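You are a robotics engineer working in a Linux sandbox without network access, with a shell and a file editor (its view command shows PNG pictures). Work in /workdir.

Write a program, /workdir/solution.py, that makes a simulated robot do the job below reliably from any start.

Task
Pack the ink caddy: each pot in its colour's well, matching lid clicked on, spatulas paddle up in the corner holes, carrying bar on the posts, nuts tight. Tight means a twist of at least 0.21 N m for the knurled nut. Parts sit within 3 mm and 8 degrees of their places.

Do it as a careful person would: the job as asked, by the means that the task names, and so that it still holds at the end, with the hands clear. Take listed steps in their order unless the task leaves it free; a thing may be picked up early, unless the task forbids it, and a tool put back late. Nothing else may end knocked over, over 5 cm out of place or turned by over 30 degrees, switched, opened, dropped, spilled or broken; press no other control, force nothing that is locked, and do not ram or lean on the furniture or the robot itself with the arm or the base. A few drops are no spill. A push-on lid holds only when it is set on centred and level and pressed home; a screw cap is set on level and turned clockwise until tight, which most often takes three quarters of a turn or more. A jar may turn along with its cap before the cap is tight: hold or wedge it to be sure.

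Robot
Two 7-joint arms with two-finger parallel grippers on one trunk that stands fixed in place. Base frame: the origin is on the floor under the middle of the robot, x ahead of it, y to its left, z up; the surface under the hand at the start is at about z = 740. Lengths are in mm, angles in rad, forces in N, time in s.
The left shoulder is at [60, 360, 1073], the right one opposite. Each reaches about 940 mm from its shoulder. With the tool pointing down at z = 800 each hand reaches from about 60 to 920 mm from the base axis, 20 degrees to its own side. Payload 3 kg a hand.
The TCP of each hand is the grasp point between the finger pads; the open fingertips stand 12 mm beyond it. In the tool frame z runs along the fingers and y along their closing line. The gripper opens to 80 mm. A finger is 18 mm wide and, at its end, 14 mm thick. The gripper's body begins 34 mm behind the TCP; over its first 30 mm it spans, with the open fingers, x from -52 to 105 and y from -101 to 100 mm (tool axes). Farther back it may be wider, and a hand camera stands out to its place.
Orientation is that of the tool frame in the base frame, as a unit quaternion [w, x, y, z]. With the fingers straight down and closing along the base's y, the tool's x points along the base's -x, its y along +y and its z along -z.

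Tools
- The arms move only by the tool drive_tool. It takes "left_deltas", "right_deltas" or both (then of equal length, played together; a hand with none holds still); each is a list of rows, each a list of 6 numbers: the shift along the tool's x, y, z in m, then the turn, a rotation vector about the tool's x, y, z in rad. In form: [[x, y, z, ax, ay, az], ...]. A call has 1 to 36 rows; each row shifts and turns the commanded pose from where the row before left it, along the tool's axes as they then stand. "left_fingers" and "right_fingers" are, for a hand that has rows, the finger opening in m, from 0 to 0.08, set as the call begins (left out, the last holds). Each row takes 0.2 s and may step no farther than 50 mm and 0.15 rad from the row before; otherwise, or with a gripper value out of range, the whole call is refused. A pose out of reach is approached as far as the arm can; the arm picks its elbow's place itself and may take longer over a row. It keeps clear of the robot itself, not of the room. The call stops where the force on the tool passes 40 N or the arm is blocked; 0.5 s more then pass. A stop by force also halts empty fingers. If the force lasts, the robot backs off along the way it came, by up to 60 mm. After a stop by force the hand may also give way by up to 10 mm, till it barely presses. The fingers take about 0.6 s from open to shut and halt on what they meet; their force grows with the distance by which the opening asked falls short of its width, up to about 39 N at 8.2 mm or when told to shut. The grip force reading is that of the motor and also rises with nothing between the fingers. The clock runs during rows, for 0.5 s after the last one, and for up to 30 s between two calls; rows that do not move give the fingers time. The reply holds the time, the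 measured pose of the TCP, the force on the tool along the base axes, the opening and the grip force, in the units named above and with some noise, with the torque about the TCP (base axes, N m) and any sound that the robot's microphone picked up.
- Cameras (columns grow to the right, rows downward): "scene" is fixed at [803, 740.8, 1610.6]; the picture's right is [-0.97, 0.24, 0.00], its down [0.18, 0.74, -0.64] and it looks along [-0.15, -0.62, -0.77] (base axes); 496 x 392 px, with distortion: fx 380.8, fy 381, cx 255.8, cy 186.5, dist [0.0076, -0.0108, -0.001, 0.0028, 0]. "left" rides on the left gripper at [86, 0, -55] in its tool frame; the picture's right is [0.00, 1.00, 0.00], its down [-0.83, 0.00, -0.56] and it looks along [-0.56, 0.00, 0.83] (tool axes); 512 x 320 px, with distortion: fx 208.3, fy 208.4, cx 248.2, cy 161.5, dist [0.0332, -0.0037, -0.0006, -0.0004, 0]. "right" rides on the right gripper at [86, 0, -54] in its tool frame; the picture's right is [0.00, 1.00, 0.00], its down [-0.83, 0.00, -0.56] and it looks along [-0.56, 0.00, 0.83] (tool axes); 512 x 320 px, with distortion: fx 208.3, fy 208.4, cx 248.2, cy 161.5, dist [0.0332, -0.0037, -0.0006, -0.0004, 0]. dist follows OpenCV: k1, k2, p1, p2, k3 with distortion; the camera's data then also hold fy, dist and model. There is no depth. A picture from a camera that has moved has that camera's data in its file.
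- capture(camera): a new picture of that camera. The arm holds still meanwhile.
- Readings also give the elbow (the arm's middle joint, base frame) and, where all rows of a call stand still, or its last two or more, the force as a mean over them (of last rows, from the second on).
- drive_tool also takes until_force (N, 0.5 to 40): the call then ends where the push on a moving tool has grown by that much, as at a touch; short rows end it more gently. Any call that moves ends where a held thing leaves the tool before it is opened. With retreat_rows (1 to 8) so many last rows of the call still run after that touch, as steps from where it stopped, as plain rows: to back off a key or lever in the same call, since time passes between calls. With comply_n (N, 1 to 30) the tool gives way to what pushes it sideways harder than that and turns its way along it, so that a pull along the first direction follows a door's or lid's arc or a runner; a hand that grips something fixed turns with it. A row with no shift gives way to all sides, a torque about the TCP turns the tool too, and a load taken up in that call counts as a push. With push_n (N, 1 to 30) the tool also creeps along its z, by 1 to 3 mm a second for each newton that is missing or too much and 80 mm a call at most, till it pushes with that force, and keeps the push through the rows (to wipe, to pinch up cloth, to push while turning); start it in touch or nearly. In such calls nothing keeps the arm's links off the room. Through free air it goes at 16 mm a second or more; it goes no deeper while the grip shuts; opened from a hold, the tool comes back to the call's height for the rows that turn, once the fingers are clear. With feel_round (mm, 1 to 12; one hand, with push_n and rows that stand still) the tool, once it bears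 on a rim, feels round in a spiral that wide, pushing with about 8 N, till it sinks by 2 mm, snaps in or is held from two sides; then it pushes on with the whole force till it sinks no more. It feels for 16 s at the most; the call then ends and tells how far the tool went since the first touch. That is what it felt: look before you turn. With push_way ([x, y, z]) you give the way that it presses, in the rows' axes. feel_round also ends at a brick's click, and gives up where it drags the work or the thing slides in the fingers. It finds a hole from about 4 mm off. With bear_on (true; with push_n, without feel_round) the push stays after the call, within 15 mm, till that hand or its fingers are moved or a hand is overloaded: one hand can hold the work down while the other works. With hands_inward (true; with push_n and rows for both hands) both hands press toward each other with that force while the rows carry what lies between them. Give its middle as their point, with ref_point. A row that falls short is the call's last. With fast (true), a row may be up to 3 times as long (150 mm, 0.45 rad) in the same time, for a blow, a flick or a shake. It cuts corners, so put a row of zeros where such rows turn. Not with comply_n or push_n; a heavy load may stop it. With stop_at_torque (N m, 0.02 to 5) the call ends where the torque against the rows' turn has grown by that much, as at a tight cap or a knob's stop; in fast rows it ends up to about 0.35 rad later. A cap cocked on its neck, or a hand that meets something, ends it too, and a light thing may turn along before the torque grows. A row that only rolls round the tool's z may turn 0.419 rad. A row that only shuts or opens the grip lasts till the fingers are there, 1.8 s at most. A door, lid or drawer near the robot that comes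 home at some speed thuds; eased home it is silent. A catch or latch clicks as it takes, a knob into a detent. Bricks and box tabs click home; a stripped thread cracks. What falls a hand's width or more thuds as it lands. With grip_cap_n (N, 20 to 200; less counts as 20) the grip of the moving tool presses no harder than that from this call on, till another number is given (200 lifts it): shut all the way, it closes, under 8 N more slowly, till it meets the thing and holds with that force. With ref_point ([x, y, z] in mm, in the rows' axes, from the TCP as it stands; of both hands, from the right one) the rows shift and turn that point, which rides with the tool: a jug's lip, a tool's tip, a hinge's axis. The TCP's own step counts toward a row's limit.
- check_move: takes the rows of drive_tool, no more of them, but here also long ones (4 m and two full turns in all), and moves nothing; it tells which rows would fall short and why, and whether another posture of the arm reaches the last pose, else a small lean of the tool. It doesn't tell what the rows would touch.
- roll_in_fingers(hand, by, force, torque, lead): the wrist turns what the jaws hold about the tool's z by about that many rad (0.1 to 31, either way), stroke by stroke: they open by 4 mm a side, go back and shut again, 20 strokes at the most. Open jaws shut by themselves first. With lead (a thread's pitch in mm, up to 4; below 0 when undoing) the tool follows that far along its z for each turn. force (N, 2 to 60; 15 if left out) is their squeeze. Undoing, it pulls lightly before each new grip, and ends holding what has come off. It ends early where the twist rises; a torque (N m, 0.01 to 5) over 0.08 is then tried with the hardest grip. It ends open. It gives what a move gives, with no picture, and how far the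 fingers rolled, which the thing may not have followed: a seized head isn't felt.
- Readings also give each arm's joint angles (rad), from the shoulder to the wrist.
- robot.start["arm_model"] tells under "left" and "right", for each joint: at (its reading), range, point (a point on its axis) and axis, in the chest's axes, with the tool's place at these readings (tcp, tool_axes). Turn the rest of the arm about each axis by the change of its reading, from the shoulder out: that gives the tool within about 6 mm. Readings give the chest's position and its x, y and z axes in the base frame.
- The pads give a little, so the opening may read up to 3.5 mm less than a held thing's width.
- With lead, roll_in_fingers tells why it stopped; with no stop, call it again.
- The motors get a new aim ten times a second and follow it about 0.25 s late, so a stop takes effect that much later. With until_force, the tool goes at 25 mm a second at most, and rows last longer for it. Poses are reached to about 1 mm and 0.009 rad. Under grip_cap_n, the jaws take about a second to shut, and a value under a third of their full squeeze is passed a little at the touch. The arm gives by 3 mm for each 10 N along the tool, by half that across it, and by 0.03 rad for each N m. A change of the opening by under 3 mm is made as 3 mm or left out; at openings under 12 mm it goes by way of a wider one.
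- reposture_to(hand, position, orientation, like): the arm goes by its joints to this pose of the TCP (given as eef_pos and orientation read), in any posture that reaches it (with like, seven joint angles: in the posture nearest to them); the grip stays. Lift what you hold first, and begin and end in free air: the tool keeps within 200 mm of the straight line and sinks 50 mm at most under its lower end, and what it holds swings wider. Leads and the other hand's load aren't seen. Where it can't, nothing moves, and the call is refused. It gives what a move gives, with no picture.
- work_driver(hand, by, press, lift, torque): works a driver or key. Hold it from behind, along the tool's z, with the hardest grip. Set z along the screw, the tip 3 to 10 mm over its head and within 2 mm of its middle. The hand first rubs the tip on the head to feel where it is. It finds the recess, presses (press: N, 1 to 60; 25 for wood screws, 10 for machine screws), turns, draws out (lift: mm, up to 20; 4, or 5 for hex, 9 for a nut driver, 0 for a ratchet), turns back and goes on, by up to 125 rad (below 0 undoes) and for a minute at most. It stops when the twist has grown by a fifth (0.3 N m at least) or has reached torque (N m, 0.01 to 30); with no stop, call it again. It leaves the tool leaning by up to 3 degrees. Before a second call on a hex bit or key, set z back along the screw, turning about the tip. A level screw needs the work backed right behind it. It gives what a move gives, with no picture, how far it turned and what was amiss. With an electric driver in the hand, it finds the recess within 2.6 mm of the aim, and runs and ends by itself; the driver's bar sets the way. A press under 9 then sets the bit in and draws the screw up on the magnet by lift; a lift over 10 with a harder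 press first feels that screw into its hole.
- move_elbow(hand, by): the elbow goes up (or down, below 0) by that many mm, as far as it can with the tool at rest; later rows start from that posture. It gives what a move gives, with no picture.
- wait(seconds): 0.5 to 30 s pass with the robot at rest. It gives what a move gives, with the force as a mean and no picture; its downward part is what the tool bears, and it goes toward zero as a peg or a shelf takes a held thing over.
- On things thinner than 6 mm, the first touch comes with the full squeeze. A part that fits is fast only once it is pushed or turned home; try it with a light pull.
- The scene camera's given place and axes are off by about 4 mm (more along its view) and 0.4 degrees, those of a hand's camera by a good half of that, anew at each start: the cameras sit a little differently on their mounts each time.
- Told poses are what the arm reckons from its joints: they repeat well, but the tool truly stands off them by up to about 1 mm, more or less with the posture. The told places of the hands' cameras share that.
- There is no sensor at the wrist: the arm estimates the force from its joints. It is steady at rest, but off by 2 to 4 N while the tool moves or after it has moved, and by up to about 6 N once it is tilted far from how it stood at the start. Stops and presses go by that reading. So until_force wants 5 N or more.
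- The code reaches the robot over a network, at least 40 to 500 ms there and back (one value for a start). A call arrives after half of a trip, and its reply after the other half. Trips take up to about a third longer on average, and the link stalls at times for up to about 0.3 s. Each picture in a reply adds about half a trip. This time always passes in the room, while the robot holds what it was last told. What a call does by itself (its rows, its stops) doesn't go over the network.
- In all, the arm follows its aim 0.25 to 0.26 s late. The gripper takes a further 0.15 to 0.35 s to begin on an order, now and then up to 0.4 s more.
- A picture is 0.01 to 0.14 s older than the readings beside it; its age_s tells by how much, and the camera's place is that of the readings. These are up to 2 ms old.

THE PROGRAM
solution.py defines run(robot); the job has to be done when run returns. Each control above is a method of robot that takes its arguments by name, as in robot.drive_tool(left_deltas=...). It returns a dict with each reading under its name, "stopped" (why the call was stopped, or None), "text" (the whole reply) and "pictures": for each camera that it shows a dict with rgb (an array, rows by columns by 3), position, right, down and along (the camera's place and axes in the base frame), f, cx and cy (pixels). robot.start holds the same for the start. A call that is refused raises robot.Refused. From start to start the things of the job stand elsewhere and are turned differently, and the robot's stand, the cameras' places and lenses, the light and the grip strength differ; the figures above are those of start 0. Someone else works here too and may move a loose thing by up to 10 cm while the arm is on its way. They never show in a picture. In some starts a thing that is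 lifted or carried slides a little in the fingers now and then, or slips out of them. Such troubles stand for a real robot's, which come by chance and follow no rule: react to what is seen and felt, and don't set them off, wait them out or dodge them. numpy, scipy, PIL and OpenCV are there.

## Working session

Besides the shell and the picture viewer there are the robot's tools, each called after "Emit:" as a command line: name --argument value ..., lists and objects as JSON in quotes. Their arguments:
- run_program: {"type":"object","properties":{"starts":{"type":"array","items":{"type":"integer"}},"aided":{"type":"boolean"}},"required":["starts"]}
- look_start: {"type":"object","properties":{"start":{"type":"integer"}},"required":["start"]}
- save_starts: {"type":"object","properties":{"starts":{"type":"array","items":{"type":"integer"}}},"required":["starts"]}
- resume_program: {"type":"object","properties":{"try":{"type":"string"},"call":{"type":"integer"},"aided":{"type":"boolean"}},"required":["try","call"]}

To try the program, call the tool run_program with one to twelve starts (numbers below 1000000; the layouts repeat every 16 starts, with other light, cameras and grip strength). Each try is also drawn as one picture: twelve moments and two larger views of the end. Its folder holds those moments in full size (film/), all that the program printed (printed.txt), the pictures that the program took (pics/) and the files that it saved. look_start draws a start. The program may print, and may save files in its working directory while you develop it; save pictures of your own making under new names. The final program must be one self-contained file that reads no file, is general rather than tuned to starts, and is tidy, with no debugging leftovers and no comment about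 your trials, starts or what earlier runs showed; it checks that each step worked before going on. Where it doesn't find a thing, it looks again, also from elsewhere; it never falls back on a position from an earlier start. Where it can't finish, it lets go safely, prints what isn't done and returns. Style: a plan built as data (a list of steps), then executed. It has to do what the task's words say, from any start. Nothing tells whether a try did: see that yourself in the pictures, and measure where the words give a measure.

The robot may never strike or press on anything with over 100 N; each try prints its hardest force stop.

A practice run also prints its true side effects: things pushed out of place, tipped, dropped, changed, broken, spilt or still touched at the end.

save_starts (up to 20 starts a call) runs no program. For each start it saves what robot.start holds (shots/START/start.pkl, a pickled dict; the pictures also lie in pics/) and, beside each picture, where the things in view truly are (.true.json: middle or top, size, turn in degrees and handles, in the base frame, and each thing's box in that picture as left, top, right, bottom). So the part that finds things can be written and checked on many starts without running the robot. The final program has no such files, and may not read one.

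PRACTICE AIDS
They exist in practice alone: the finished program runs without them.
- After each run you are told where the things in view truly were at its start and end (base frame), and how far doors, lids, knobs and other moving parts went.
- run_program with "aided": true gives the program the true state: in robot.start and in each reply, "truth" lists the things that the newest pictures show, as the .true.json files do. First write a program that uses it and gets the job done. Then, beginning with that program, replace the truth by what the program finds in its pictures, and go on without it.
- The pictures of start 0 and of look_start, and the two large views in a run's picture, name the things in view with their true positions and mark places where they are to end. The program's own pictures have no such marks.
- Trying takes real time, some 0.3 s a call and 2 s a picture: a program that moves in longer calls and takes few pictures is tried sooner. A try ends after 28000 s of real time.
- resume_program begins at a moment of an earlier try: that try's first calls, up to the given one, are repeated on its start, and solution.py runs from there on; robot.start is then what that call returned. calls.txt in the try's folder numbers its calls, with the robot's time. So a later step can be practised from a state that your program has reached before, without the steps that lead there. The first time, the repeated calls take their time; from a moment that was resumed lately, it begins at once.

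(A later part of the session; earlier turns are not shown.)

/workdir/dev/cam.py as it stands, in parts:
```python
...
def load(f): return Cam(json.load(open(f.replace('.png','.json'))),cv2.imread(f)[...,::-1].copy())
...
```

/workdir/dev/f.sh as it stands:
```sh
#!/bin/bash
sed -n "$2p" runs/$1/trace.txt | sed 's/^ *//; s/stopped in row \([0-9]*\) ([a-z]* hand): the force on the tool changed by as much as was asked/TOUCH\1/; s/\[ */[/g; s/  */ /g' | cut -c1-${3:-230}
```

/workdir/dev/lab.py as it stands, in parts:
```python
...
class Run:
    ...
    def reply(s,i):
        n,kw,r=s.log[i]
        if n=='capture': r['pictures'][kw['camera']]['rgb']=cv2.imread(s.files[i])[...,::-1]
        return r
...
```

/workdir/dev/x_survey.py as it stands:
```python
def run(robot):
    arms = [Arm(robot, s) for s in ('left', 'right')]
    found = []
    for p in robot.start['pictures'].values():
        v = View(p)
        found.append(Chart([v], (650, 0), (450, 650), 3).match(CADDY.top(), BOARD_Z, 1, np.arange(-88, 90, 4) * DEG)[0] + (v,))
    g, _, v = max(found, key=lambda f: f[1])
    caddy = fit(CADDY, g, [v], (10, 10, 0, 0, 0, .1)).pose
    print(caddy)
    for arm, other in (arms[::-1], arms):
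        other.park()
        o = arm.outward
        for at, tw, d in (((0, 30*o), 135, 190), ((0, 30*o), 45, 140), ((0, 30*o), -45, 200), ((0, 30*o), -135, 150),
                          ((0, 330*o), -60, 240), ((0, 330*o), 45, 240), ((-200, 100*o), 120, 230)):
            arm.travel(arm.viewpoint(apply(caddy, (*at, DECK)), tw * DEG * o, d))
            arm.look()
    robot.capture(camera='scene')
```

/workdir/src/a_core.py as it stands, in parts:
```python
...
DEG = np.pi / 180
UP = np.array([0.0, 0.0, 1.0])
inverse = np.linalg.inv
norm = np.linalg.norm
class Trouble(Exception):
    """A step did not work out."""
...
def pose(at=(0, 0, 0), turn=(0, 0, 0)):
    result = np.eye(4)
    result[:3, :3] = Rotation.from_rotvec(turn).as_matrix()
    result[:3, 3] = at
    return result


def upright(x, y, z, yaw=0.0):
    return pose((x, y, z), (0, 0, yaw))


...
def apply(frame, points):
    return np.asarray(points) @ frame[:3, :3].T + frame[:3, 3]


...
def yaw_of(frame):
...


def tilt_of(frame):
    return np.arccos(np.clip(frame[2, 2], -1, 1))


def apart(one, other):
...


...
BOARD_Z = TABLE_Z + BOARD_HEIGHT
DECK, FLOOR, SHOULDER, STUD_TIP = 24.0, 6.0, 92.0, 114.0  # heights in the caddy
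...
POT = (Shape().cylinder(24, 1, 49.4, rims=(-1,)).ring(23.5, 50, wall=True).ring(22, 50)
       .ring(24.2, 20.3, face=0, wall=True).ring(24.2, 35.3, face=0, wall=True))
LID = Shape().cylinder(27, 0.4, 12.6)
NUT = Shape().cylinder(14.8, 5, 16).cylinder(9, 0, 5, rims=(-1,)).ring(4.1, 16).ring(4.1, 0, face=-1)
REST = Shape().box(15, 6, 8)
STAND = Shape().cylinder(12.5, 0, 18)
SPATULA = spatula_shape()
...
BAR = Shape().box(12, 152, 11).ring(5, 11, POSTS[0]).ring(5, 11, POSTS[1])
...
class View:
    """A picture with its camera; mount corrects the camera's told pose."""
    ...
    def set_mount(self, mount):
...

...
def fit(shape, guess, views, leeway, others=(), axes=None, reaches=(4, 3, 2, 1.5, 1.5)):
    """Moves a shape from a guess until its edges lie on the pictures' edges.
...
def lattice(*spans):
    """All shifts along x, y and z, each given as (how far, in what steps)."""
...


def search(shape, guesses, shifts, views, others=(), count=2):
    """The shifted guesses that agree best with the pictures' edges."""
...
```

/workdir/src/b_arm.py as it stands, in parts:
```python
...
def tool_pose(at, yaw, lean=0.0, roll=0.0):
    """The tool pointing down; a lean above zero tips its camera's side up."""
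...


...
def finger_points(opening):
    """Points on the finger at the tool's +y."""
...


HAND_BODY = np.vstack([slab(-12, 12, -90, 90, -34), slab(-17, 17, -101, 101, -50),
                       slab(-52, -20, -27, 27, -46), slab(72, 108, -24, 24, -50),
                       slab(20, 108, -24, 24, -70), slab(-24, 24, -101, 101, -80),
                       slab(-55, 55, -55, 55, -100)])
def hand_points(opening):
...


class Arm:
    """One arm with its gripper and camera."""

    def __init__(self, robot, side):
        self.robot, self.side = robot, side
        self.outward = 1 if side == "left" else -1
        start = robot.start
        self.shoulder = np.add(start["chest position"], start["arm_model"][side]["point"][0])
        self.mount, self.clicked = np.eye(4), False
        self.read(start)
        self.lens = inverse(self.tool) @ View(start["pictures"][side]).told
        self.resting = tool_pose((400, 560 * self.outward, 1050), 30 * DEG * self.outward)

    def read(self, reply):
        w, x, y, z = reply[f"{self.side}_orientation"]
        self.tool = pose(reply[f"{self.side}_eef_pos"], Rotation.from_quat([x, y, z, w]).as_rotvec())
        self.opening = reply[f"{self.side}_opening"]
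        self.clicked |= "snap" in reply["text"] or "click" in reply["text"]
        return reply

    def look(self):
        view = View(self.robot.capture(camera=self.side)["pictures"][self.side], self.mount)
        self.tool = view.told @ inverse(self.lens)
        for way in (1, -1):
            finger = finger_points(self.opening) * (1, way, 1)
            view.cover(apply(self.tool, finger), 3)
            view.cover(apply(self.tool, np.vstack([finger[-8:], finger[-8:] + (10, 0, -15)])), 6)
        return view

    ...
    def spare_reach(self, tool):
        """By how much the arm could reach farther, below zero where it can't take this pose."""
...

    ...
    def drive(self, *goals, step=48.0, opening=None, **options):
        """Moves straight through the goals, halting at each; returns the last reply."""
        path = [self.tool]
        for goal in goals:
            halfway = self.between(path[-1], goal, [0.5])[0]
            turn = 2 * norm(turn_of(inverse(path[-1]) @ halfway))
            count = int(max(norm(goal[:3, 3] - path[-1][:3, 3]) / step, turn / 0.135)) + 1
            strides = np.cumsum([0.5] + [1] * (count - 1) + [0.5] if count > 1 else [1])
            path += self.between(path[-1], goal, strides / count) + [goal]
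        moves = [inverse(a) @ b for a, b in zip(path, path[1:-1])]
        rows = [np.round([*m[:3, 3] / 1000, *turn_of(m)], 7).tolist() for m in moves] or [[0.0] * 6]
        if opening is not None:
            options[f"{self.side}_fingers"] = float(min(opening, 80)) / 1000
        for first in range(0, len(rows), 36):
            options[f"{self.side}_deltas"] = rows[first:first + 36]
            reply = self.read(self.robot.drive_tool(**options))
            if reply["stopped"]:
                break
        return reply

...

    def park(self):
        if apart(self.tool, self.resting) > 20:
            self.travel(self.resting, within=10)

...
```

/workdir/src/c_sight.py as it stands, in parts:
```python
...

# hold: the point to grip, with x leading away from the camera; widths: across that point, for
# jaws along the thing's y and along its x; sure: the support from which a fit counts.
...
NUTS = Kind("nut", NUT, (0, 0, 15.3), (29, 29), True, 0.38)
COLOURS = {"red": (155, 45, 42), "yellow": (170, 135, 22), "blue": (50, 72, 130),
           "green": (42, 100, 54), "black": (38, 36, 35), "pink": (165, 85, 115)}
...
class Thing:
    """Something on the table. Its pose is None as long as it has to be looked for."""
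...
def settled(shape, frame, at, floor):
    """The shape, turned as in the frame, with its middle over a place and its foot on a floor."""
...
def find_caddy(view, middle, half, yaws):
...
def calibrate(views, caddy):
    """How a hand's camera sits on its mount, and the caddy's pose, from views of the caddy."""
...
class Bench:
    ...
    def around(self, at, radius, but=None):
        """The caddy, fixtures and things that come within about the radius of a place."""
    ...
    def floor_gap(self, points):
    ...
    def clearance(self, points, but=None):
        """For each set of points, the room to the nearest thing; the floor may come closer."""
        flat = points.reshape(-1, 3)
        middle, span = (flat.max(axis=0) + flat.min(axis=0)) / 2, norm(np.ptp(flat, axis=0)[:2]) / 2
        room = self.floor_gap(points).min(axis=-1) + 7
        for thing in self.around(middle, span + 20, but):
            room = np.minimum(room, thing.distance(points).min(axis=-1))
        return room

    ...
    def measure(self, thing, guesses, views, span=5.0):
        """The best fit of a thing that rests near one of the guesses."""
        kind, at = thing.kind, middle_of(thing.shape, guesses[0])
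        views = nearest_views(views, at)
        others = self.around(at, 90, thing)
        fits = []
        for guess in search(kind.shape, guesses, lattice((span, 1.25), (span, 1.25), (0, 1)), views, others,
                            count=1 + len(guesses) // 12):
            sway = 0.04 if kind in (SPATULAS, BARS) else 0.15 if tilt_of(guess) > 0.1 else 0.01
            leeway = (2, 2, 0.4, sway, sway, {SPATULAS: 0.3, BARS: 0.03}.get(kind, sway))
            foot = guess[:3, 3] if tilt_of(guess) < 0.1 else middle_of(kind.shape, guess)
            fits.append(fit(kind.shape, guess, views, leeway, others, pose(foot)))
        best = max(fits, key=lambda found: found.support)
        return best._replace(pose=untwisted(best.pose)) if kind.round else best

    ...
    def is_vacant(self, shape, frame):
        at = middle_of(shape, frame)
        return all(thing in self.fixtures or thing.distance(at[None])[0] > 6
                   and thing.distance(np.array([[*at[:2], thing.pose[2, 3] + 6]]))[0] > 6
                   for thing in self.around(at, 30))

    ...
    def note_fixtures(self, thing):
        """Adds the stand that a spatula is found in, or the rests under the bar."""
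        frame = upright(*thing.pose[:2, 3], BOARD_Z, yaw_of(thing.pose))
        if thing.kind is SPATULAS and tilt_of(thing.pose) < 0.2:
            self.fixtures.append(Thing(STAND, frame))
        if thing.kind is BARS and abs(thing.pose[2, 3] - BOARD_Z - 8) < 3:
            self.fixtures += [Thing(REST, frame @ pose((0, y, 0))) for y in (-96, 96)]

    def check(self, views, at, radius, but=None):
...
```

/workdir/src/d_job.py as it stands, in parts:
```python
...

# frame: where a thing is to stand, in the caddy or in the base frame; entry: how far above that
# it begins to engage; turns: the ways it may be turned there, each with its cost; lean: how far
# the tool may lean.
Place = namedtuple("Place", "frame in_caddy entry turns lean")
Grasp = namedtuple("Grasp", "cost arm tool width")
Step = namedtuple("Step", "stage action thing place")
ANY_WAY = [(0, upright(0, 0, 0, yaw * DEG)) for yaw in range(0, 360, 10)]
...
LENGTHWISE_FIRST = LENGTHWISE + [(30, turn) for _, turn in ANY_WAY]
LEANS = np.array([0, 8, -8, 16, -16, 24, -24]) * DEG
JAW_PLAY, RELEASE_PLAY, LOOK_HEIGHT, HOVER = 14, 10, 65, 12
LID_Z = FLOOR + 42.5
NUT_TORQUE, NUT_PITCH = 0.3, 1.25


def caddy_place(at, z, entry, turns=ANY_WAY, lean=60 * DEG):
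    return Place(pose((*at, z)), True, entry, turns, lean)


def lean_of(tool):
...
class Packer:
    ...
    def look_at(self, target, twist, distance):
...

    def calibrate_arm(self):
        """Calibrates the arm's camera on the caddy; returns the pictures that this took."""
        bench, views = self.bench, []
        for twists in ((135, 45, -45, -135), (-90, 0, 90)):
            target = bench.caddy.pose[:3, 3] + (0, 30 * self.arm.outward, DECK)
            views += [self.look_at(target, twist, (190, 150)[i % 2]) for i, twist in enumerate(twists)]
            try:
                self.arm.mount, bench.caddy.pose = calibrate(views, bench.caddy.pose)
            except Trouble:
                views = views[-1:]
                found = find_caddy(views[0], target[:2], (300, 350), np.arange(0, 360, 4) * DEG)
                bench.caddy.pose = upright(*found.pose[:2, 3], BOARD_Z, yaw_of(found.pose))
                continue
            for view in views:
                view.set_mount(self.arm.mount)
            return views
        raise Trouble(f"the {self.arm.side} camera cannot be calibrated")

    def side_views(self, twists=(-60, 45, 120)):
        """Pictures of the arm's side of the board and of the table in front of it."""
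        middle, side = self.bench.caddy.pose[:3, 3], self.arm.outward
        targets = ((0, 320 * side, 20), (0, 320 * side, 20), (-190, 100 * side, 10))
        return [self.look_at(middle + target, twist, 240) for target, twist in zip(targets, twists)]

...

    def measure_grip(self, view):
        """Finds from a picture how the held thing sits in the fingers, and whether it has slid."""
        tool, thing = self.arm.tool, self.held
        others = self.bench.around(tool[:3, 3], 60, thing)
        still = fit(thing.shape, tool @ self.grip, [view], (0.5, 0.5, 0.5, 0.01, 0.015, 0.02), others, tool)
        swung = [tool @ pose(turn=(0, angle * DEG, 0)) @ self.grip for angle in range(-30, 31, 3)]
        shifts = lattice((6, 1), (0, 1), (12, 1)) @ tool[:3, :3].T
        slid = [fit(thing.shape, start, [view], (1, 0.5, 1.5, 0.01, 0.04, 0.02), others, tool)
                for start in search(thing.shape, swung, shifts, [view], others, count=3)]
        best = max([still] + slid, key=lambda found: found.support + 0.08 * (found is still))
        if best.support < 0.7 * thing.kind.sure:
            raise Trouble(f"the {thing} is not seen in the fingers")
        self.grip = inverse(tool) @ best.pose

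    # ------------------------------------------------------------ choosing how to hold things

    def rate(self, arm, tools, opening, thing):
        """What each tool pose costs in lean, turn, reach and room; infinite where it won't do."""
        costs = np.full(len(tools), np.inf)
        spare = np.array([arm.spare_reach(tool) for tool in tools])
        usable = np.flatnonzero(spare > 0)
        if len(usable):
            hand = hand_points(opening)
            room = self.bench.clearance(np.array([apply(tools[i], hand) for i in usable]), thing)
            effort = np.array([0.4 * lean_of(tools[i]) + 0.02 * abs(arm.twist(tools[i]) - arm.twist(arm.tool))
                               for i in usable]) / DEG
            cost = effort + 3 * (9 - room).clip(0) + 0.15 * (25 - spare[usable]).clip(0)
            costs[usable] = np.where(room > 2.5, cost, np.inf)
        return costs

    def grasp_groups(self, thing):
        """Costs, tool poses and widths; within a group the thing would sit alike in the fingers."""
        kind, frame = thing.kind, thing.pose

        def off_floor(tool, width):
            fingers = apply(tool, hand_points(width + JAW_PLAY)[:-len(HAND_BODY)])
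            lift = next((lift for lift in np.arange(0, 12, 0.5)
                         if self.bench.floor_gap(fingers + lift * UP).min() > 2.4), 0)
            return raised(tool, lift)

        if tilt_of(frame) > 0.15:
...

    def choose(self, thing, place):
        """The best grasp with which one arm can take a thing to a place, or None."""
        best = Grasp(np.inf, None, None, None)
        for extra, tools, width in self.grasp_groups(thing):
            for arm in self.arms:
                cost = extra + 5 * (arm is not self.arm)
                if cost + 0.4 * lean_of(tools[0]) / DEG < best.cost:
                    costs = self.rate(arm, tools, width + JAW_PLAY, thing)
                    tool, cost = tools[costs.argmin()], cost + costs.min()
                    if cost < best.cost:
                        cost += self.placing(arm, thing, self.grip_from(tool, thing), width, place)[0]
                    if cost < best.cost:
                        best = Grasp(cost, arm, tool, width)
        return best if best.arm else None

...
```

```bash
cd /workdir; cp -r src src_010; python3 - <<'E'
import re
def sub(f,a,b,n=1):
    s=open(f).read(); assert s.count(a)>=1,(f,a); assert n!=1 or s.count(a)==1,(f,a,s.count(a)); open(f,'w').write(s.replace(a,b))
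f='src/b_arm.py'
sub(f,'''        self.mount, self.clicked = np.eye(4), False
        self.read(start)
        self.lens = inverse(self.tool) @ View(start["pictures"][side]).told
''','''        self.mount, self.lens, self.offset = np.eye(4), None, np.zeros(3)
        self.clicked = False
        self.read(start)
''')
sub(f,'''    """One arm with its gripper and camera."""
''','''    """One arm with its gripper and camera.

    lens is the camera's told pose on the tool; offset shifts the readings so that they agree
    with the newest picture.
    """
''')
sub(f,'''        self.tool = pose(reply[f"{self.side}_eef_pos"], Rotation.from_quat([x, y, z, w]).as_rotvec())
''','''        turn = Rotation.from_quat([x, y, z, w]).as_rotvec()
        self.tool = pose(reply[f"{self.side}_eef_pos"] + self.offset, turn)
''')
sub(f,'''        self.tool = view.told @ inverse(self.lens)
''','''        if self.lens is not None:
            change = (view.told @ inverse(self.lens) - self.tool)[:3, 3]
            self.tool, self.offset = pose(change) @ self.tool, self.offset + change
''')
sub(f,'''            options[f"{self.side}_fingers"] = float(min(opening, 80)) / 1000
''','''            options[f"{self.side}_fingers"] = float(min(opening, 80)) / 1000
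''')
sub(f,'''    def park(self):''','''    def feel_round(self, radius):
        """Presses down and circles until what the hand holds sinks in."""
        self.drive(push_n=9, feel_round=radius, push_way=(-UP @ self.tool[:3, :3]).tolist())

    def shut(self):
        self.drive(opening=0, grip_cap_n=60)

    def park(self):''')

f='src/c_sight.py'
s=open(f).read()
a=s.index('# hold: the point to grip'); b=s.index('COLOURS = ')
s=s[:a]+'''# A hold's middle is given with the thing turned by one of the yaws, so that x leads away from the
# camera and y is the closing line; the TCP stays behind that middle by the depth.
Hold = namedtuple("Hold", "cost middle yaws width depth")
# sure: the support from which a fit counts; rolls: how far the closing line may be askew.
Kind = namedtuple("Kind", "name shape holds round sure rolls", defaults=[(0,)])
ALL_ROUND = range(0, 360, 10)
POTS = Kind("pot", POT, (Hold(0, (0, 0, 41), ALL_ROUND, 48, 0),), True, 0.36)
LIDS = Kind("lid", LID, (Hold(0, (0, 0, 6.5), ALL_ROUND, 54, 8),), True, 0.42)
NUTS = Kind("nut", NUT, (Hold(0, (0, 0, 10.5), ALL_ROUND, 29, 4.5),), True, 0.38)
SPATULAS = Kind("spatula", SPATULA, (
    *(Hold(0, (0, 0, 97), (yaw,), 4 if yaw % 180 else 18, 5) for yaw in range(0, 360, 90)),
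    *(Hold(15, (0, 0, 56), (yaw,), 12, 6) for yaw in range(0, 360, 30))), False, 0.28)
BARS = Kind("carrying bar", BAR, tuple(
    Hold(abs(x + 62) / 4, (x, 0, 5.5), (yaw,), 24, 6.5)
    for x in (-62, -78, -124, 0) for yaw in (90, 270)), False, 0.45, (0, 9, -9, 14, -14, 19, -19))
'''+s[b:]
open(f,'w').write(s)
sub(f,'''        """For each set of points, the room to the nearest thing; the floor may come closer."""
        flat = points.reshape(-1, 3)
        middle, span = (flat.max(axis=0) + flat.min(axis=0)) / 2, norm(np.ptp(flat, axis=0)[:2]) / 2
        room = self.floor_gap(points).min(axis=-1) + 7
''','''        """For each set of points, the room to the nearest thing."""
        flat = points.reshape(-1, 3)
        middle, span = (flat.max(axis=0) + flat.min(axis=0)) / 2, norm(np.ptp(flat, axis=0)[:2]) / 2
        room = np.full(points.shape[:-2], 20.0)
''')
sub(f,'''            sway = 0.04 if kind in (SPATULAS, BARS) else 0.15 if tilt_of(guess) > 0.1 else 0.01
''','''            sway = 0.15 if tilt_of(guess) > 0.1 else 0.004
''')
sub(f,'''        if thing.kind is SPATULAS and tilt_of(thing.pose) < 0.2:
            self.fixtures.append(Thing(STAND, frame))
        if thing.kind is BARS and abs(thing.pose[2, 3] - BOARD_Z - 8) < 3:
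            self.fixtures += [Thing(REST, frame @ pose((0, y, 0))) for y in (-96, 96)]
''','''        found = []
        if thing.kind is SPATULAS and tilt_of(thing.pose) < 0.2:
            found = [Thing(STAND, frame)]
        if thing.kind is BARS and abs(thing.pose[2, 3] - BOARD_Z - 8) < 3:
            found = [Thing(REST, frame @ pose((0, y, 0))) for y in (-96, 96)]
        self.fixtures += [new for new in found if all(apart(new.pose, old.pose) > 8 for old in self.fixtures)]
''')
sub(f,'''        return all(thing in self.fixtures or thing.distance(at[None])[0] > 6
''','''        return all(thing in self.fixtures and shape is not NUT or thing.distance(at[None])[0] > 6
''')

f='src/d_job.py'
sub(f,'''# frame: where a thing is to stand, in the caddy or in the base frame; entry: how far above that
# it begins to engage; turns: the ways it may be turned there, each with its cost; lean: how far
# the tool may lean.
Place = namedtuple("Place", "frame in_caddy entry turns lean")
''','''# frame: where a thing is to stand, on the caddy, on a pot or else in the base frame; entry: how far
# above that it begins to engage; turns: the ways it may be turned there, each with its cost;
# lean: how far the tool may lean.
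Place = namedtuple("Place", "on frame entry turns lean", defaults=[55 * DEG])
''')
sub(f,'''LEANS = np.array([0, 8, -8, 16, -16, 24, -24]) * DEG
JAW_PLAY, RELEASE_PLAY, LOOK_HEIGHT, HOVER = 14, 10, 65, 12
LID_Z = FLOOR + 42.5
NUT_TORQUE, NUT_PITCH = 0.3, 1.25


def caddy_place(at, z, entry, turns=ANY_WAY, lean=60 * DEG):
    return Place(pose((*at, z)), True, entry, turns, lean)
''','''PLAY, LOOK_HEIGHT, HOVER = 9, 65, 12
MOST_DEPTH, FLOOR_GAP = 9.6, 1.5
LID_SEAT, NUT_SEAT = 42.5, SHOULDER + 11
NUT_PITCH = 1.25
''')
s=open(f).read()
a=s.index('    def calibrate_arm'); b=s.index('    def side_views')
s=s[:a]+'''    def calibrate_arm(self):
        """Calibrates the arm's camera on the caddy; returns the pictures that this took."""
        bench, arm = self.bench, self.arm
        for twists in ((135, 45, -45, -135), (-120, -40, 40, 120)):
            target = bench.caddy.pose[:3, 3] + (0, 30 * arm.outward, DECK)
            views, lenses = [], []
            for twist, distance in zip(twists, (190, 150, 190, 150)):
                views.append(self.look_at(target, twist, distance))
                lenses.append(inverse(arm.tool) @ views[-1].told)
            try:
                arm.mount, bench.caddy.pose = calibrate(views, bench.caddy.pose)
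            except Trouble:
                found = find_caddy(views[-2], target[:2], (300, 350), np.arange(0, 360, 4) * DEG)
                bench.caddy.pose = upright(*found.pose[:2, 3], BOARD_Z, yaw_of(found.pose))
                continue
            arm.lens = np.mean(lenses, axis=0)
            for view in views:
                view.set_mount(arm.mount)
            return views
        raise Trouble(f"the {arm.side} camera cannot be calibrated")

'''+s[b:]
a=s.index('    def measure_grip'); b=s.index('    def choose')
s=s[:a]+'''    def measure_grip(self, view):
        """Finds from a picture how the held thing sits in the fingers, and whether it has slid."""
        tool, thing = self.arm.tool, self.held
        others = self.bench.around(tool[:3, 3], 60, thing)
        still = fit(thing.shape, tool @ self.grip, [view], (0.5, 0.3, 0.4, 0.005, 0.008, 0.02), others, tool)
        swung = [tool @ pose(turn=(0, angle * DEG, 0)) @ self.grip for angle in range(-36, 37, 3)]
        shifts = lattice((9, 1), (0, 1), (12, 1)) @ tool[:3, :3].T
        slid = [fit(thing.shape, start, [view], (1, 0.3, 1.5, 0.01, 0.04, 0.02), others, tool)
                for start in search(thing.shape, swung, shifts, [view], others, count=3)]
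        best = max([still] + slid, key=lambda found: found.support + 0.1 * (found is still))
        if best.support > thing.kind.sure:
            self.grip = inverse(tool) @ best.pose

    # ------------------------------------------------------------ choosing how to hold things

    def rate(self, arm, tools, width, thing):
        """What each tool pose costs in lean, turn, reach and room; infinite where it won't do."""
        costs = np.full(len(tools), np.inf)
        spare = np.array([arm.spare_reach(tool) for tool in tools])
        usable = np.flatnonzero(spare > 0)
        if len(usable):
            hand = hand_points(width + PLAY)
            points = np.array([apply(tools[i], hand) for i in usable])
            room, gap = self.bench.clearance(points, thing), self.bench.floor_gap(points).min(axis=1)
            twists = np.array([arm.twist(tools[i]) for i in usable]) - arm.twist(arm.tool)
            leans = np.array([lean_of(tools[i]) for i in usable])
            cost = ((0.4 * leans + 0.02 * abs(twists)) / DEG + 3 * (9 - room).clip(0)
                    + 5 * (2.5 - gap).clip(0) + 0.15 * (25 - spare[usable]).clip(0))
            costs[usable] = np.where((room > 2) & (gap > FLOOR_GAP - 0.5), cost, np.inf)
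        return costs

    def grasp_tool(self, thing, hold, yaw, lean, roll):
        """The tool's pose for a hold, drawn back as far as the floor calls for and the pads allow."""
        tool = thing.pose @ upright(0, 0, 0, yaw * DEG) @ tool_pose(hold.middle, 0, lean * DEG, roll * DEG)
        tips = finger_points(hold.width + PLAY)
        tips = apply(tool, np.vstack([tips, tips * (1, -1, 1)]))
        depths = np.linspace(hold.depth, MOST_DEPTH, 9)
        gaps = self.bench.floor_gap(tips - depths[:, None, None] * tool[:3, 2]).min(axis=1)
        return tool @ pose((0, 0, -depths[np.minimum(gaps, FLOOR_GAP + 1).argmax()]))

    def grasp_groups(self, thing):
        """Groups of ways to grip a thing; within a group it would sit alike in the fingers."""
        kind, groups = thing.kind, []
        for hold, lean, roll in product(kind.holds, range(-176, 180, 8), kind.rolls):
            hand = tool_pose(hold.middle, 0, lean * DEG, roll * DEG)
            leans = {yaw: lean_of(thing.pose @ upright(0, 0, 0, yaw * DEG) @ hand) / DEG for yaw in hold.yaws}
            ways = [(hold, yaw, lean, roll) for yaw in hold.yaws if leans[yaw] < 52]
            if ways:
                body = apply(upright(0, 0, 0, ways[0][1] * DEG) @ hand @ pose((0, 0, -hold.depth)), HAND_BODY)
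                if kind.shape.distance(body).min() > 4:
                    groups.append((hold.cost + 0.4 * min(leans.values()), ways))
        return sorted(groups, key=lambda group: group[0])

    @staticmethod
    def grip_from(tool, thing, hold):
        """How a thing sits in the fingers once they have shut on it and centred it."""
        grip = inverse(tool) @ thing.pose
        middle = apply(grip, hold.middle[2] * UP)
        along = grip[:3, 1] * (thing.kind is BARS)
        return pose((0, (middle @ along) * along[1] - middle[1], 0)) @ grip

    def goal(self, thing, place, turn):
        if place.on:
            return place.on.pose @ place.frame @ turn
        return settled(thing.shape, upright(0, 0, 0, yaw_of(place.frame)) @ turn, *np.split(place.frame[:3, 3], [2]))

    def placing(self, arm, thing, grip, width, place):
        """The best turn in which to set a thing down, and its cost."""
        back = inverse(grip)
        options = [(extra, turn, self.goal(thing, place, turn) @ back)
                   for extra, turn in place.turns if lean_of(turn @ back) < place.lean]
        if not options:
            return np.inf, None
        extras, turns, tools = zip(*options)
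        costs = self.rate(arm, tools, width, thing) + extras
        return costs.min(), turns[costs.argmin()]

'''+s[b:]
open(f,'w').write(s)
E
sed -n '/def choose/,$p' src/d_job.py | head -5
```

```text
    def choose(self, thing, place):
        """The best grasp with which one arm can take a thing to a place, or None."""
        best = Grasp(np.inf, None, None, None)
        for extra, tools, width in self.grasp_groups(thing):
            for arm in self.arms:
```

```bash
cd /workdir; dev/f.sh 010_start30 631,665 330; python3 - <<'E'
import pickle
log=pickle.load(open('runs/010_start20/log.pkl','rb'))
for n,kw,r in log:
    if n=='roll_in_fingers': h=kw['hand']; print({k:v for k,v in r.items() if not k.startswith(('left','right','chest','text','pictures'))}, r[h+'_moment'])
E
grep -h "force=30" runs/010_start{20,17}/trace.txt | cut -c1-200
```

```text
== screw_on nut [519.5 44.2 743.6 y177.8 t23.5]
#384 t864 l n5 [515.3 43.9 817.1 y178.2 t24.0] F[-0.5, 1.1, 2.0] o51.4 fingers=0.051 
#385 capture left
measure nut [519.6 44.2 743.6 y178.7 t23.6] d[0. -0. -0.] s0.65 n71
pick nut left cost 30.1 [515.3 44.3 763.6 y178.7 t24.0]
#386 t866 l n1 [514.1 44.3 813.3 y178.7 t23.9] F[0.1, 0.2, 0.3] o43.3 fingers=0.043 
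#387 t867 l n1 [515.1 43.4 813.6 y178.6 t24.2] F[-0.3, 1.4, 0.2] o43.3 
#388 t868 l n1 [516.0 44.6 813.5 y178.7 t23.9] F[-0.6, 0.6, -0.5] o43.3 
#389 t871 l n13 [515.4 44.7 763.6 y178.7 t23.9] F[-1.5, 0.7, -0.1] o43.3 force=7 
#390 t872 l n1 [515.4 44.6 763.7 y178.7 t23.9] F[-1.9, 0.8, -0.4] o27.4 fingers=0 
#391 t876 l n16 [705.8 25.4 897.1 y-170.0 t0.3] F[-0.6, 0.1, -0.9] o27.4 
#392 capture left
grip nut d[-3.8 0.6 0.9] r[-0.1 -2.4 -0.4] foot[-9. 0.7 20.8] s 0.59 0.69 0.68 0.60 52
caddy True [702.3 159.7 751.5 y-0.1 t0.0] s0.61 n194
#393 t878 l n1 [709.2 25.4 898.7 y-170.9 t2.3] F[-2.7, -1.1, -0.8] o27.4 
#394 t879 l n1 [709.8 25.8 898.9 y-170.4 t2.8] F[-1.0, -0.6, -1.1] o27.4 
#395 t880 l n1 [710.2 25.7 899.0 y-170.9 t2.7] F[-0.3, -1.0, 1.3] o27.4 
#396 t882 l n9 [710.3 25.8 885.5 y-170.9 t2.7] F[-2.7, -1.3, 0.2] o27.4 force=7 TOUCH8
#397 capture left
grip nut d[0.1 0.1 -0.1] r[0. -0.4 -0.1] foot[-9.1 0.7 20.6] s 0.62 0.61 0.64 0.55 48
inserted d[1.6 1.1 1.5]
#398 t903 l n0 [710.5 26.0 883.2 y-31.1 t2.7] F[-2.2, 1.0, 0.7] o0.0 by=12.5 force=15 torque=0.3 lead=1.25 heard: thud fingers rolled: 0.698 strokes: 1 stopped: the grip shut on nothing
#399 t905 l n0 [710.5 26.0 883.2 y-31.1 t2.7] F[-2.1, 1.0, 0.7] o0.0 by=12.5 force=15 torque=0.3 lead=1.25 fingers rolled: 0.0 strokes: 0 stopped: the jaws are shut, and hold nothing
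#400 t907 l n0 [710.5 26.0 883.2 y-31.1 t2.7] F[-2.0, 1.0, 0.7] o0.0 by=12.5 force=15 torque=0.3 lead=1.25 fingers rolled: 0.0 strokes: 0 stopped: the jaws are shut, and hold nothing
#401 t909 l n0 [710.5 26.0 883.2 y-31.1 t2.7] F[-2.1, 0.9, 0.6] o0.0 by=12.5 force=15 torque=0.3 lead=1.25 fingers rolled: 0.0 strokes: 0 stopped: the jaws are shut, and hold nothing
#402 t912 l n0 [710.5 26.0 883.2 y-31.1 t2.7] F[-2.1, 0.9, 0.7] o0.0 by=12.5 force=15 torque=0.3 lead=1.25 fingers rolled: 0.0 strokes: 0 stopped: the jaws are shut, and hold nothing
#403 t914 l n0 [710.5 26.0 883.2 y-31.1 t2.7] F[-2.2, 1.0, 0.7] o0.0 by=12.5 force=15 torque=0.3 lead=1.25 fingers rolled: 0.0 strokes: 0 stopped: the jaws are shut, and hold nothing
#404 t916 l n0 [710.5 25.9 883.2 y-31.1 t2.7] F[-2.2, 1.0, 0.7] o0.0 by=12.5 force=15 torque=0.3 lead=1.25 fingers rolled: 0.0 strokes: 0 stopped: the jaws are shut, and hold nothing
#405 t918 l n0 [710.5 25.9 883.2 y-31.1 t2.7] F[-2.3, 1.0, 0.7] o0.0 by=12.5 force=15 torque=0.3 lead=1.25 fingers rolled: 0.0 strokes: 0 stopped: the jaws are shut, and hold nothing
#406 t919 l n1 [710.5 26.0 883.2 y-31.1 t2.7] F[-2.2, 0.9, 0.7] o38.9 fingers=0.039 
#407 t921 l n4 [710.9 26.8 947.9 y-31.1 t2.7] F[-2.1, 0.0, -0.3] o38.9 
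!! TROUBLE the nut does not come tight
recover
#408 t922 l n1 [710.8 26.8 947.7 y-31.1 t2.7] F[-2.0, 0.2, -0.3] o52.2 fingers=0.0519 
#409 t923 l n1 [710.8 26.8 947.8 y-31.1 t2.7] F[-2.0, 0.2, -0.2] o52.2 
{'stopped': None, 't': 797.4, 'fingers rolled': 12.497, 'strokes': 6} [0.06, 0.09, 0.02]
{'stopped': None, 't': 851.2, 'fingers rolled': 12.497, 'strokes': 6} [0.07, 0.21, 0.07]
{'stopped': None, 't': 905.9, 'fingers rolled': 12.497, 'strokes': 6} [0.06, 0.0, 0.03]
{'stopped': 'the twist at the wrist rose to the torque asked for', 't': 922.2, 'fingers rolled': 0.977, 'strokes': 2} [0.07, 0.03, 0.03]
{'stopped': None, 't': 1003.2, 'fingers rolled': 12.497, 'strokes': 6} [0.0, 0.02, -0.02]
{'stopped': None, 't': 1056.7, 'fingers rolled': 12.497, 'strokes': 6} [0.09, 0.21, 0.03]
{'stopped': 'the twist at the wrist rose to the torque asked for', 't': 1119.3, 'fingers rolled': 11.781, 'strokes': 7} [0.22, 0.08, 0.0]
    #162 t338 l n19 [723.5 188.5 826.7 y-150.2 t15.7] F[0.3, 0.8, 3.5] o0.0 force=30 heard: snap stopped in row 14 (left hand): the force on the tool changed by as much as was asked
    #181 t376 l n19 [801.6 191.7 826.1 y-120.0 t8.2] F[0.1, 2.4, 4.4] o0.0 force=30 heard: snap stopped in row 14 (left hand): the force on the tool changed by as much as was asked
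    #200 t419 r n19 [721.6 115.2 825.6 y40.0 t7.5] F[0.1, -2.5, 3.9] o0.0 force=30 heard: snap stopped in row 16 (right hand): the force on the tool changed by as much as was asked
    #236 t492 l n19 [796.9 111.2 825.0 y40.2 t0.1] F[-0.4, 1.5, 4.3] o0.0 force=30 heard: snap stopped in row 14 (left hand): the force on the tool changed by as much as was asked
    #257 t535 r n19 [714.2 37.4 824.4 y60.1 t0.6] F[-1.0, -2.5, 4.3] o0.0 force=30 heard: snap stopped in row 14 (right hand): the force on the tool changed by as much as was asked
    #276 t579 l n19 [802.3 30.3 826.0 y-60.0 t7.2] F[0.2, 0.8, 3.1] o0.0 force=30 heard: snap stopped in row 15 (left hand): the force on the tool changed by as much as was asked
    #155 t284 l n19 [665.8 182.9 824.2 y-80.1 t0.9] F[-3.8, 2.6, 4.5] o0.0 force=30 heard: snap stopped in row 12 (left hand): the force on the tool changed by as much as was asked
    #189 t331 l n19 [748.0 181.0 824.2 y-120.5 t0.8] F[-2.7, 2.6, 5.0] o0.0 force=30 heard: snap stopped in row 14 (left hand): the force on the tool changed by as much as was asked
    #237 t393 r n19 [662.7 117.6 825.2 y-50.5 t5.0] F[0.2, -1.1, 2.1] o0.0 force=30 heard: snap stopped in row 15 (right hand): the force on the tool changed by as much as was asked
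    #319 t497 r n19 [671.5 43.6 825.4 y59.2 t7.9] F[-1.0, -2.6, 2.8] o0.0 force=30 heard: snap stopped in row 14 (right hand): the force on the tool changed by as much as was asked
    #379 t566 r n19 [748.3 36.4 824.3 y119.9 t0.1] F[-0.6, -2.3, 2.1] o0.0 force=30 heard: snap stopped in row 15 (right hand): the force on the tool changed by as much as was asked
    #407 t613 l n19 [746.4 109.5 823.9 y-69.9 t0.3] F[-2.0, 1.1, 3.8] o0.0 force=30 heard: snap stopped in row 14 (left hand): the force on the tool changed by as much as was asked
```

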